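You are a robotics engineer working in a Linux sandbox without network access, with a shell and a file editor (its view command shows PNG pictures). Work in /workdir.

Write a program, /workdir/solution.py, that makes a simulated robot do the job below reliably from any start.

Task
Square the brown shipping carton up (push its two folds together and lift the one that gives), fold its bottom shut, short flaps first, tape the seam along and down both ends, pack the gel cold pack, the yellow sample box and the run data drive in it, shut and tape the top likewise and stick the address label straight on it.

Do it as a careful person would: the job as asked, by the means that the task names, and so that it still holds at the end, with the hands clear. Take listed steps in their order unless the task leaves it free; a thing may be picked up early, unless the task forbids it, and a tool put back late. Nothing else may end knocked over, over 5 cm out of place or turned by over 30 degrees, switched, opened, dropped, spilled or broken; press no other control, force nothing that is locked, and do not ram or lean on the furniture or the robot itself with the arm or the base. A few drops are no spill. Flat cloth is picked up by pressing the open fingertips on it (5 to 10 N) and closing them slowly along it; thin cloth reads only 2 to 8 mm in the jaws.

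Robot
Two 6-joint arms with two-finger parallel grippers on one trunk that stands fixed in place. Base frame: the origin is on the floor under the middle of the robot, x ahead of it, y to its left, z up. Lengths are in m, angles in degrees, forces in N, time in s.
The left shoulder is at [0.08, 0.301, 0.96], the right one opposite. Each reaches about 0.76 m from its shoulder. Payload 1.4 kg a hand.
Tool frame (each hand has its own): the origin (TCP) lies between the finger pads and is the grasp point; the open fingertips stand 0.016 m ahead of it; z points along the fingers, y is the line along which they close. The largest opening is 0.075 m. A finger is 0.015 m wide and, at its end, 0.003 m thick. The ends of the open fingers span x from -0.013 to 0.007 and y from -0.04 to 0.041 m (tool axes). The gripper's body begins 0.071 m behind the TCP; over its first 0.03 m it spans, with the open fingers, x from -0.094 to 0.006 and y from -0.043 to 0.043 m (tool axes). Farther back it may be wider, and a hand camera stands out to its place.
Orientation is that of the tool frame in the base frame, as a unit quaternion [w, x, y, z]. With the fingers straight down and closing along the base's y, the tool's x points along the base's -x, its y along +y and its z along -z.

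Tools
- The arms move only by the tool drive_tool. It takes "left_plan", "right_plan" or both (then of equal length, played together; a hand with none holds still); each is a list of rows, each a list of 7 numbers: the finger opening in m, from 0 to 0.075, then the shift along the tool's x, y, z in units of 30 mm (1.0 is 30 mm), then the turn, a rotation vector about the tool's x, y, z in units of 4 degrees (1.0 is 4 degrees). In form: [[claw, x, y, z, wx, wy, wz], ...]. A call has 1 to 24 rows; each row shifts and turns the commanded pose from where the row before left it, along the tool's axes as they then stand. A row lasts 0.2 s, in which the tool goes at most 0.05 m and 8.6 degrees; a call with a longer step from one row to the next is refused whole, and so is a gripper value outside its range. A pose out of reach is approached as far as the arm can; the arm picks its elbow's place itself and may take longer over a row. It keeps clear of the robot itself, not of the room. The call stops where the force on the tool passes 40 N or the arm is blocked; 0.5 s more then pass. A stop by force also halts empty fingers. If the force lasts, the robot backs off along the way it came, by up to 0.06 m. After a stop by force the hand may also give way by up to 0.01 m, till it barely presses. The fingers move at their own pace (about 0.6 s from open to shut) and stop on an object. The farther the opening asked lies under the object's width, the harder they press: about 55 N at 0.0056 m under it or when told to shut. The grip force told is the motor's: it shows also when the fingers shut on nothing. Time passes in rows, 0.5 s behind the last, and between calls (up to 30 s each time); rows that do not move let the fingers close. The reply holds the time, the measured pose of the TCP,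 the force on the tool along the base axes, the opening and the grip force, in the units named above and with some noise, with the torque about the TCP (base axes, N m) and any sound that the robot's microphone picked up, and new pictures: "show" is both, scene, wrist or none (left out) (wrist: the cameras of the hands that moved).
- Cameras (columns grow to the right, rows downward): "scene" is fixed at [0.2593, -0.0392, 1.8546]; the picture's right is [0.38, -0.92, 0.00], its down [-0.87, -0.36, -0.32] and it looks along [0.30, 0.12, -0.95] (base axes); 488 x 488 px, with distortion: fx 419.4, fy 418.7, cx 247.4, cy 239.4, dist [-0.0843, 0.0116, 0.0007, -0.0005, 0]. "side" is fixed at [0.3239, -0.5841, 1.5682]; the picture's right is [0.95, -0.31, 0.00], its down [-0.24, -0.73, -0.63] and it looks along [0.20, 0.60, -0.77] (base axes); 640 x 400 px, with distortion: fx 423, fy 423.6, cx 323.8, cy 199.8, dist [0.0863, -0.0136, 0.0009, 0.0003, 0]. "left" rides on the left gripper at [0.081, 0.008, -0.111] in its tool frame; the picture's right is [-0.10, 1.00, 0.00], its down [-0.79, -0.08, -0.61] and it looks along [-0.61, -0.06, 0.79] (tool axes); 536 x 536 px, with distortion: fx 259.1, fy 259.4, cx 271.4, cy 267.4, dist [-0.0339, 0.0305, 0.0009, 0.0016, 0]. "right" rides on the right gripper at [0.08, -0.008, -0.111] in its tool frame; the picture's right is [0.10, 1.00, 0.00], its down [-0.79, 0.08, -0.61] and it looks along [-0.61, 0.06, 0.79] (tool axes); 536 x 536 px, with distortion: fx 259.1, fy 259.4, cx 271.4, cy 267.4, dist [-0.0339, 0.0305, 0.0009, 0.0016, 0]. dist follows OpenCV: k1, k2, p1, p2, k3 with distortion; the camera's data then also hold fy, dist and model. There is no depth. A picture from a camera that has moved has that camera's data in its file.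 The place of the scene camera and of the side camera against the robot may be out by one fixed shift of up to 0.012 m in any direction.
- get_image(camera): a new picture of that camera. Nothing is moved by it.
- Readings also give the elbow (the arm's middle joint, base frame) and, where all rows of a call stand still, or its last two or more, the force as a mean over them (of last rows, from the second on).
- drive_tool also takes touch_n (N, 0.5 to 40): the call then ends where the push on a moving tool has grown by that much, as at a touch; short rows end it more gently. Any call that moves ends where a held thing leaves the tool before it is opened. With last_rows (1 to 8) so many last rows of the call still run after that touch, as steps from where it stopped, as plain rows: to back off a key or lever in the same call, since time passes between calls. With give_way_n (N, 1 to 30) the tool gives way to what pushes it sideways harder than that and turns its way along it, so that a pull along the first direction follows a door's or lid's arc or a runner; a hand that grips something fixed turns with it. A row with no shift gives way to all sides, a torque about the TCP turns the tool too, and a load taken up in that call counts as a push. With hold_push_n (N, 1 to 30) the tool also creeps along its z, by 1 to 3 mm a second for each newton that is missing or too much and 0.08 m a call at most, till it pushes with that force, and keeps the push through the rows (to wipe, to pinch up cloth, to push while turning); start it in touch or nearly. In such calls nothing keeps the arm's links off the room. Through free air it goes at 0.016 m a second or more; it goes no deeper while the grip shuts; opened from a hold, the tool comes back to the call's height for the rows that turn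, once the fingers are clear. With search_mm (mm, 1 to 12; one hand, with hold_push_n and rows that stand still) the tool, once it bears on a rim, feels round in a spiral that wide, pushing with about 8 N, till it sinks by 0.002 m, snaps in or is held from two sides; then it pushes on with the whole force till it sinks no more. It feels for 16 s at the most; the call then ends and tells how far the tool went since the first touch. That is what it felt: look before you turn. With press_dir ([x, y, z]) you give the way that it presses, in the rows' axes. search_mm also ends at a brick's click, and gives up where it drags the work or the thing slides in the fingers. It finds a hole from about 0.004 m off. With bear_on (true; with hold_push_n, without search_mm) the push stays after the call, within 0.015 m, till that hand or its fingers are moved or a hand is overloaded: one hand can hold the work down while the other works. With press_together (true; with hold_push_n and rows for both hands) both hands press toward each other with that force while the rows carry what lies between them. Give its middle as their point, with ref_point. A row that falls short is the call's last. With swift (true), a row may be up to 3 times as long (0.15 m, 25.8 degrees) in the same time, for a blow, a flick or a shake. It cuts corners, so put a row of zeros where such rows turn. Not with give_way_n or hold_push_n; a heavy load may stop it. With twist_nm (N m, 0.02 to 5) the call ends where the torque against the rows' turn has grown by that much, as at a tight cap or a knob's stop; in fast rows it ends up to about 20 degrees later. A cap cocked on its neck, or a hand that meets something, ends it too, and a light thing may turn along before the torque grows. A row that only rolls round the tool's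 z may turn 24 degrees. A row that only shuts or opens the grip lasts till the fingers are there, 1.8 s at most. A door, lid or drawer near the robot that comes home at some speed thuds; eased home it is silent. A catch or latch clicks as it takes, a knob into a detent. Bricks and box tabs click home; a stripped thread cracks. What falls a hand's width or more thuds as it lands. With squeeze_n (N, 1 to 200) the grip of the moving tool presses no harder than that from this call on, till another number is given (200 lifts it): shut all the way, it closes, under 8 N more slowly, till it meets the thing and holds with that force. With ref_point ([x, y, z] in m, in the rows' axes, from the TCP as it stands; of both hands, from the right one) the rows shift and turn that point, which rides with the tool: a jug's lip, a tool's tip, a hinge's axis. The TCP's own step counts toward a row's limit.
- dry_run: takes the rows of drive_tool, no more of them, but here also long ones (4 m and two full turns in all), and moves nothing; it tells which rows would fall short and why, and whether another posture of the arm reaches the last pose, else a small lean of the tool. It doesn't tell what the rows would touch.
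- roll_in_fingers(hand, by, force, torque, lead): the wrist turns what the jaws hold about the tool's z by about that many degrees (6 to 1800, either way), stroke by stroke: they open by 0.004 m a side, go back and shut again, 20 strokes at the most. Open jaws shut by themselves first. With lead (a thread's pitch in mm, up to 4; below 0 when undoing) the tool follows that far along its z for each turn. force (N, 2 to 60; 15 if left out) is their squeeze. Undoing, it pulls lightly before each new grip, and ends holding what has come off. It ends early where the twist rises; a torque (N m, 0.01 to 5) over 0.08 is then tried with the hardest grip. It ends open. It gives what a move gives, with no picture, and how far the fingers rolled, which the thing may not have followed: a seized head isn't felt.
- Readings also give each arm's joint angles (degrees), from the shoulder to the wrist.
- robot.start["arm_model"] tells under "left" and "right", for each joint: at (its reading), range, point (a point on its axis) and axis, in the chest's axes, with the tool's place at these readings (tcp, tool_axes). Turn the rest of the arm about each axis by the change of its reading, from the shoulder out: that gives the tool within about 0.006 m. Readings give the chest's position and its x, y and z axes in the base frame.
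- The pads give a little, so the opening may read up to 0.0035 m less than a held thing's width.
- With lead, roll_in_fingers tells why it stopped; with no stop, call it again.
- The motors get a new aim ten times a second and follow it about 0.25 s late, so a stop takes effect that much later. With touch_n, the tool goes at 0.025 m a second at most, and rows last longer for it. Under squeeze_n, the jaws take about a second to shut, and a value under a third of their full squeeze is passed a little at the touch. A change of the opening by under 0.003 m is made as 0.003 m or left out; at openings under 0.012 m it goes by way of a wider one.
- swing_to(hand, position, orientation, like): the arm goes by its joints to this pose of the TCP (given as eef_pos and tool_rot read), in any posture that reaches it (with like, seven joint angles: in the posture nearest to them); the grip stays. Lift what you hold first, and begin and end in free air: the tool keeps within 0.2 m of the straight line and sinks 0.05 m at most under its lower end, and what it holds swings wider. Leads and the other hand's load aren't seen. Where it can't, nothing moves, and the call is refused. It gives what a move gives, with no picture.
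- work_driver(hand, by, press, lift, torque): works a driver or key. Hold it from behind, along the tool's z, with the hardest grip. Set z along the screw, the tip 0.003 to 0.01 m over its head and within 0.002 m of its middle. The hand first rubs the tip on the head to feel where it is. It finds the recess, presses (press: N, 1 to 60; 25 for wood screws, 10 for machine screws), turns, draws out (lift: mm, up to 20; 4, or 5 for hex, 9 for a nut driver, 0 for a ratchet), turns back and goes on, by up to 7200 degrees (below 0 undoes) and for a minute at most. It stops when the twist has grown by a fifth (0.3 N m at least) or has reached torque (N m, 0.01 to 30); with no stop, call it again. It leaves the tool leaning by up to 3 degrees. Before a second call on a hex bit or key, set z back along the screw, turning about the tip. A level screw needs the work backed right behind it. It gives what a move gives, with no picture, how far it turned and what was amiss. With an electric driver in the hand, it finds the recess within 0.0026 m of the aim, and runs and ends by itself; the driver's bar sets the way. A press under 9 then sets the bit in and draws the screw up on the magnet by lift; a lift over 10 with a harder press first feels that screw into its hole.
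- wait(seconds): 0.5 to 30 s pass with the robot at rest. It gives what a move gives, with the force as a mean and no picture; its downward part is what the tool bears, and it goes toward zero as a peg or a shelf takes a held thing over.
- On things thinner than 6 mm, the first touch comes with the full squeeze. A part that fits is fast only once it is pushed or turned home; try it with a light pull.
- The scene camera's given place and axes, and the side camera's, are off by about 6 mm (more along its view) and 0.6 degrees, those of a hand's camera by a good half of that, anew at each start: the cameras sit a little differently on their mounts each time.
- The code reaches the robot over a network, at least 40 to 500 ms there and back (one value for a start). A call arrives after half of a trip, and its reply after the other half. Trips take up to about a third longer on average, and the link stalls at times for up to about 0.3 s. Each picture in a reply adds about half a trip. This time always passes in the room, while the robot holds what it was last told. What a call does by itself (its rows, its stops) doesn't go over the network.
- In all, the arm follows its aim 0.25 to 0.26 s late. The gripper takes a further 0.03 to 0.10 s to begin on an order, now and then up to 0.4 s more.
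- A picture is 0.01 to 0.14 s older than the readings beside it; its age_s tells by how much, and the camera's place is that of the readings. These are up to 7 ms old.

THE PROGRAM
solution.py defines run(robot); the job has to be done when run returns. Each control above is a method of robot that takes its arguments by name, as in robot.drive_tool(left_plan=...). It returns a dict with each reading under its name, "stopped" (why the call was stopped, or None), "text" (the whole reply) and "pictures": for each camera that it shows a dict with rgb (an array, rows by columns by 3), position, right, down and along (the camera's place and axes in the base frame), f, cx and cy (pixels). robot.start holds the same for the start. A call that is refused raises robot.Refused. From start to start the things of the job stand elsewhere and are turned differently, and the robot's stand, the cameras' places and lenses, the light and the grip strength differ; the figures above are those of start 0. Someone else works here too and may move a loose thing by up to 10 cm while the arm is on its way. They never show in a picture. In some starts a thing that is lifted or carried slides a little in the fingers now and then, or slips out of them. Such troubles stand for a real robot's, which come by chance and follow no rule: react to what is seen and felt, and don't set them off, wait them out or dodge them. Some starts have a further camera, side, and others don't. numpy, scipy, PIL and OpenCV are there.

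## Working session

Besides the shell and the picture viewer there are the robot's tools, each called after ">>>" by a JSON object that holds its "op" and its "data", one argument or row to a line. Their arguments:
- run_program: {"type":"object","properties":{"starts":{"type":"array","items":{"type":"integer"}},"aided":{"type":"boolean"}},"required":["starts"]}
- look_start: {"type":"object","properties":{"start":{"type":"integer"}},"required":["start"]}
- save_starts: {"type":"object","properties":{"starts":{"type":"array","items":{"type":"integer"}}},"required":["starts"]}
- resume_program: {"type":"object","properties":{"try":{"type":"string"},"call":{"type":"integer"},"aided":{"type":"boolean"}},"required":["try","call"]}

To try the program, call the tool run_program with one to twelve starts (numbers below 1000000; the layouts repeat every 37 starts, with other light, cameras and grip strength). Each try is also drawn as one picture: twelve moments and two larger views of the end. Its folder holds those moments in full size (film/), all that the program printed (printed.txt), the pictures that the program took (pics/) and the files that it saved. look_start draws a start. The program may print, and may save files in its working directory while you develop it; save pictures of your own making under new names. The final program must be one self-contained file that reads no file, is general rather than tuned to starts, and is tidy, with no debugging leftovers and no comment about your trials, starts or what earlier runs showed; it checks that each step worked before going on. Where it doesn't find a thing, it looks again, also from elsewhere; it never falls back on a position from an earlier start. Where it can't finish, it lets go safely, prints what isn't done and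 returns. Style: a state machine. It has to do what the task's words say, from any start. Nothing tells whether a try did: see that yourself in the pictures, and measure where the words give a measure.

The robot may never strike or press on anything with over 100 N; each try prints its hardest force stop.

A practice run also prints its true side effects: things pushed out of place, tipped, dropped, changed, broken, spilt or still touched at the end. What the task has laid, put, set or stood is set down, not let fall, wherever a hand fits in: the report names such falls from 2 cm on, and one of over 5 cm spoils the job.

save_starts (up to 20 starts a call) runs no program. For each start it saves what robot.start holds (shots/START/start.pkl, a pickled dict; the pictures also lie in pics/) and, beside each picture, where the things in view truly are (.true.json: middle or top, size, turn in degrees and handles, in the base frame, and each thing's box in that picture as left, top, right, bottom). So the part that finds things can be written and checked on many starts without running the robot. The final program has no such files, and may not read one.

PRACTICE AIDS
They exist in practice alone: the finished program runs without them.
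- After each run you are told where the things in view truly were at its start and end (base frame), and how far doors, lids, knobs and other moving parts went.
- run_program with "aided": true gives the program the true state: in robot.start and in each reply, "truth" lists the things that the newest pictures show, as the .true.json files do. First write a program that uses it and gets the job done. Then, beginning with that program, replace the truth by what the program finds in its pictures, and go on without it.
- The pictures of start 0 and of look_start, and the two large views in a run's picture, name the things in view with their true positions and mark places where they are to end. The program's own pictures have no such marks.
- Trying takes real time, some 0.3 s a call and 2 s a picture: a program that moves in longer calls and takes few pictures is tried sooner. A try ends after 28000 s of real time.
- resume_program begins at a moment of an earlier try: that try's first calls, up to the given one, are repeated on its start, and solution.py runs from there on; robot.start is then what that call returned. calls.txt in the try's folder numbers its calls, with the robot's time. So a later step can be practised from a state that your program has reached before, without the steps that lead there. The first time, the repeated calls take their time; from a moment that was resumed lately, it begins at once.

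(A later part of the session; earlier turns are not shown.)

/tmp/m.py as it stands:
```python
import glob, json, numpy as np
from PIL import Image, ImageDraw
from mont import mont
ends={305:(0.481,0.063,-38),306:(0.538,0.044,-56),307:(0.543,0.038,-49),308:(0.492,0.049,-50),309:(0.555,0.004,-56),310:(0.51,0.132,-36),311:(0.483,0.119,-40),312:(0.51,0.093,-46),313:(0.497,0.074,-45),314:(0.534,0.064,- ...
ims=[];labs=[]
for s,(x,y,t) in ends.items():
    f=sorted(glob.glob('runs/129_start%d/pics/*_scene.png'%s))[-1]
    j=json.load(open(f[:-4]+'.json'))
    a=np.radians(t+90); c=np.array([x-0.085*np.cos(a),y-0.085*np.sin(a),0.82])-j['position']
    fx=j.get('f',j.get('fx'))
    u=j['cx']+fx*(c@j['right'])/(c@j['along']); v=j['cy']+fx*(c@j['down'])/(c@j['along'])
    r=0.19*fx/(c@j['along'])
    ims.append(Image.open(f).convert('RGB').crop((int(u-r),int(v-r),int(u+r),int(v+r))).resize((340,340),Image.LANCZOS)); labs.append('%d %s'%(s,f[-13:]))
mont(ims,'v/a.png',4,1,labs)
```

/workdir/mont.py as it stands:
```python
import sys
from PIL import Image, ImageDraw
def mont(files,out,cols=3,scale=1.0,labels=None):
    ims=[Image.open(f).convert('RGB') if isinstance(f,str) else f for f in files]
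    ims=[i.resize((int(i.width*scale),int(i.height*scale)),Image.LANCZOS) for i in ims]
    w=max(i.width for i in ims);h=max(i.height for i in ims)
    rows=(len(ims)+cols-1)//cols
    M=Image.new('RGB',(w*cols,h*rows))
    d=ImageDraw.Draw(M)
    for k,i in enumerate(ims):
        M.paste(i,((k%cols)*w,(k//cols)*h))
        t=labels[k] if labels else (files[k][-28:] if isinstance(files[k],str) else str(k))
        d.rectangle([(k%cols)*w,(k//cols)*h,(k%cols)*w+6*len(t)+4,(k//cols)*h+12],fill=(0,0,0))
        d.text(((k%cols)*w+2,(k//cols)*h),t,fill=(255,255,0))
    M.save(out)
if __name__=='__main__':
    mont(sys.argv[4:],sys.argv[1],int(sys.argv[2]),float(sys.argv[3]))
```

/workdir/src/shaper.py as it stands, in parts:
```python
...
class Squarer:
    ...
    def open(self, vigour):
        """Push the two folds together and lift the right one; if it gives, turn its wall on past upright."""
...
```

View /workdir/runs/135_start319/film.png

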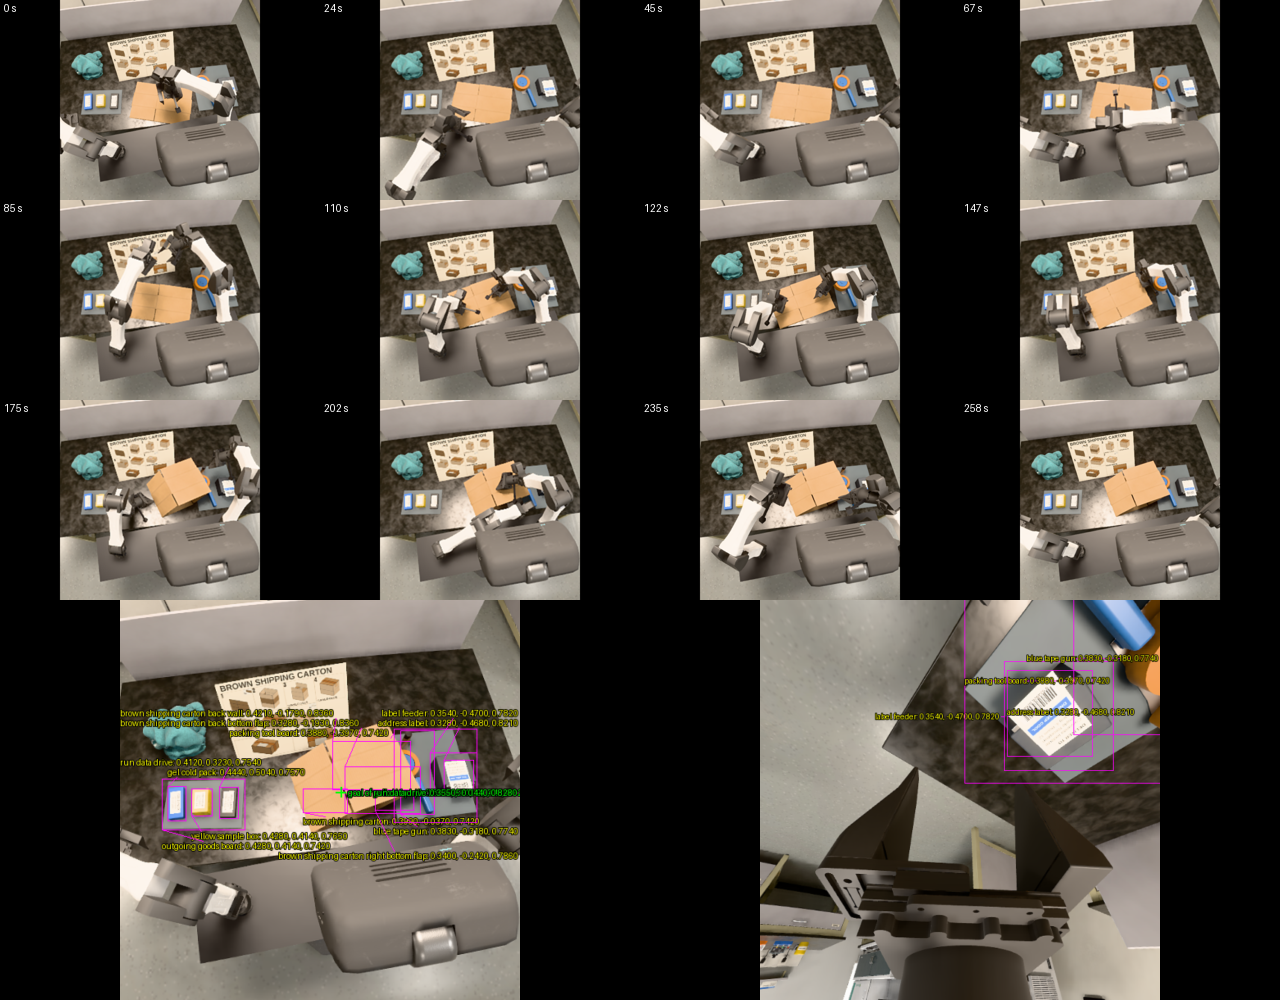

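```bash
cd /workdir && python3 - <<'E'
import re
s=open('/tmp/m.py').read()
s=re.sub(r'ends=\{.*\}\n','ends={318:(0.427,0.171,-44),320:(0.463,0.082,-35),321:(0.525,0.059,-51),322:(0.515,0.082,-50),323:(0.522,0.077,-50),324:(0.503,0.06,-50),325:(0.556,-0.012,-49),326:(0.504,0.048,-49),327:(0.469,0.106,-44),328:(0.476,0.095,-37),329:(0.457,0.087,-34)}\n',s,1)
s=s.replace('129_start','135_start')
open('/tmp/m2.py','w').write(s)
E
PYTHONPATH=. python3 /tmp/m2.py; for s in 318 319 320 321 322 323 324 325 326 327 328 329; do echo "== $s"; wc -l < runs/135_start$s/printed.txt; tail -n 4 runs/135_start$s/printed.txt; done; ls runs/135_start320
```

```text
== 318
1
The carton is packed, taped and labelled.
== 319
1
Stopped because the arms can't reach to square the carton. Not done: square the carton up, shut and tape its bottom, pack the gel cold pack, pack the yellow sample box, pack the run data drive, shut and tape its top, stick the label on.
== 320
1
The carton is packed, taped and labelled.
== 321
1
The carton is packed, taped and labelled.
== 322
1
The carton is packed, taped and labelled.
== 323
1
The carton is packed, taped and labelled.
== 324
1
The carton is packed, taped and labelled.
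== 325
1
The carton is packed, taped and labelled.
== 326
1
The carton is packed, taped and labelled.
== 327
1
The carton is packed, taped and labelled.
== 328
1
The carton is packed, taped and labelled.
== 329
1
The carton is packed, taped and labelled.
calls.txt
film
film.png
pics
printed.txt
solution.py<stdin>:3: DeprecationWarning: 'count' is passed as positional argument
```

View /workdir/v/a.png

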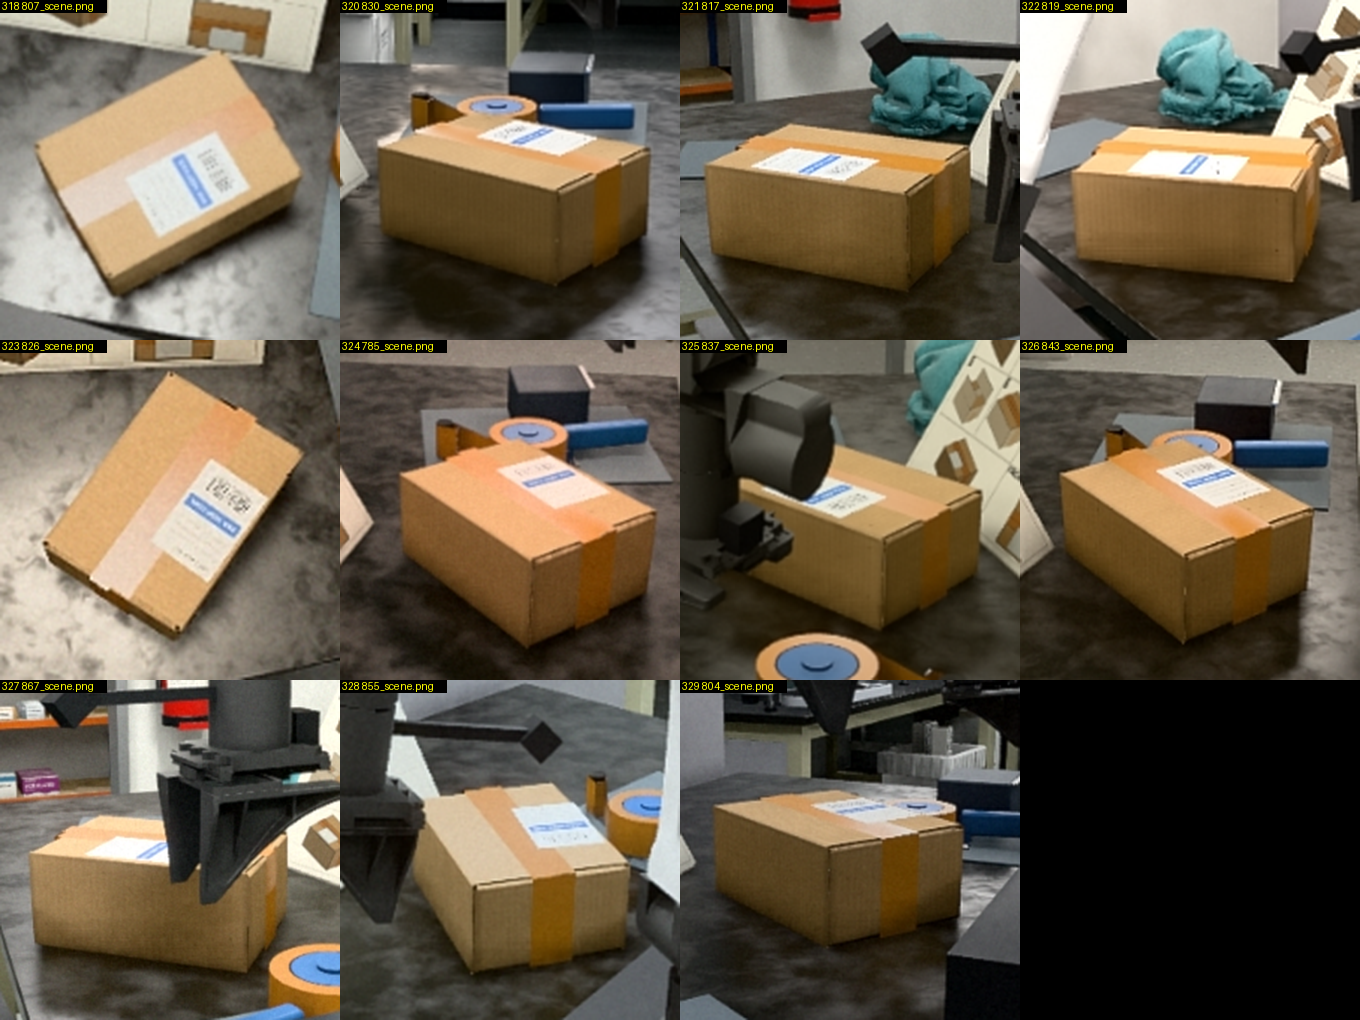

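```bash
cd /workdir && cmp solution.py runs/135_start329/solution.py && echo "identical to the tried file"; python3 -m py_compile solution.py && echo compiles; grep -nE '^(import|from) ' solution.py; echo '--- file/truth/debug'; grep -nE '\bopen\(|pickle|np\.(load|save)|imread|imwrite|truth|#D|TODO|time\.sleep' solution.py; echo '--- prints'; grep -n 'print(' solution.py; echo '--- trial words'; grep -niE '\b(trial|layout|run [0-9]+|start [0-9]+)' solution.py; tail -n 60 solution.py
```

```text
identical to the tried file
compiles
1:import math
2:import re
3:from collections import Counter, namedtuple
5:import numpy as np
6:import cv2
7:from scipy.spatial.transform import Rotation
--- file/truth/debug
1661:    def open(self, vigour):
2439:            self.squarer.open(min(1.3, 0.9 + 0.1 * self.visits["square"]))
--- prints
2613:                print("While letting go:", reason)
2621:        print("The carton is packed, taped and labelled.")
2624:        print("Stopped because %s. Not done: %s." % (reason, ", ".join(job.to_do) or "nothing"))
--- trial words
        self.mover.bring(lambda x: self.labeller.plan(box._replace(spot=x), pinch)[0], range(10, 82, 5))
        self.labeller.draw()
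        return "lay_label"

    def lay_label(self):
        if self.labeller.lay(1.2 ** (self.visits["lay_label"] - 1)):
            return "stick_label"
        return "lay_label" if "right" in self.bench.held else "take_label"

    def stick_label(self):
        self.labeller.stick()
        if self.labeller.on_carton() is None:
            self.labeller.hold(self.labeller.pinch)
            return "lay_label"
        self.tick_off("stick the label on")
        return "tidy"

    def tidy(self):
        self.bench.stand_aside("left")
        if not self.gun.put_back():
            return "tidy"
        self.tick_off("put the tape gun back")
        self.bench.stand_aside("right")
        return "done"

    def recover(self):
        self.bench.withdraw()
        if self.bench.carton is not None:
            self.bench.see_carton()
        return self.broken_off

    def step(self, state):
        self.visits[state] += 1
        if self.visits[state] > 12:
            raise GiveUp("the step %s didn't succeed" % state)
        try:
            return getattr(self, state)()
        except Again as reason:
            if state != "recover":
                self.broken_off = state
            return "recover"

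    def give_up(self):
        """Set down whatever is held and leave with open hands, as far as each of these can still be done."""
        for act in (self.bench.withdraw, self.packer.put_back, self.tidy, *(lambda side=side: self.bench.let_go(side, 0.075) for side in SIDES)):
            try:
                act()
            except (GiveUp, Again, self.arms.robot.Refused) as reason:
                print("While letting go:", reason)


def run(robot):
    job, state = Job(robot), "survey"
    try:
        while state != "done":
            state = job.step(state)
        print("The carton is packed, taped and labelled.")
    except (GiveUp, robot.Refused) as reason:
        job.give_up()
        print("Stopped because %s. Not done: %s." % (reason, ", ".join(job.to_do) or "nothing"))
```

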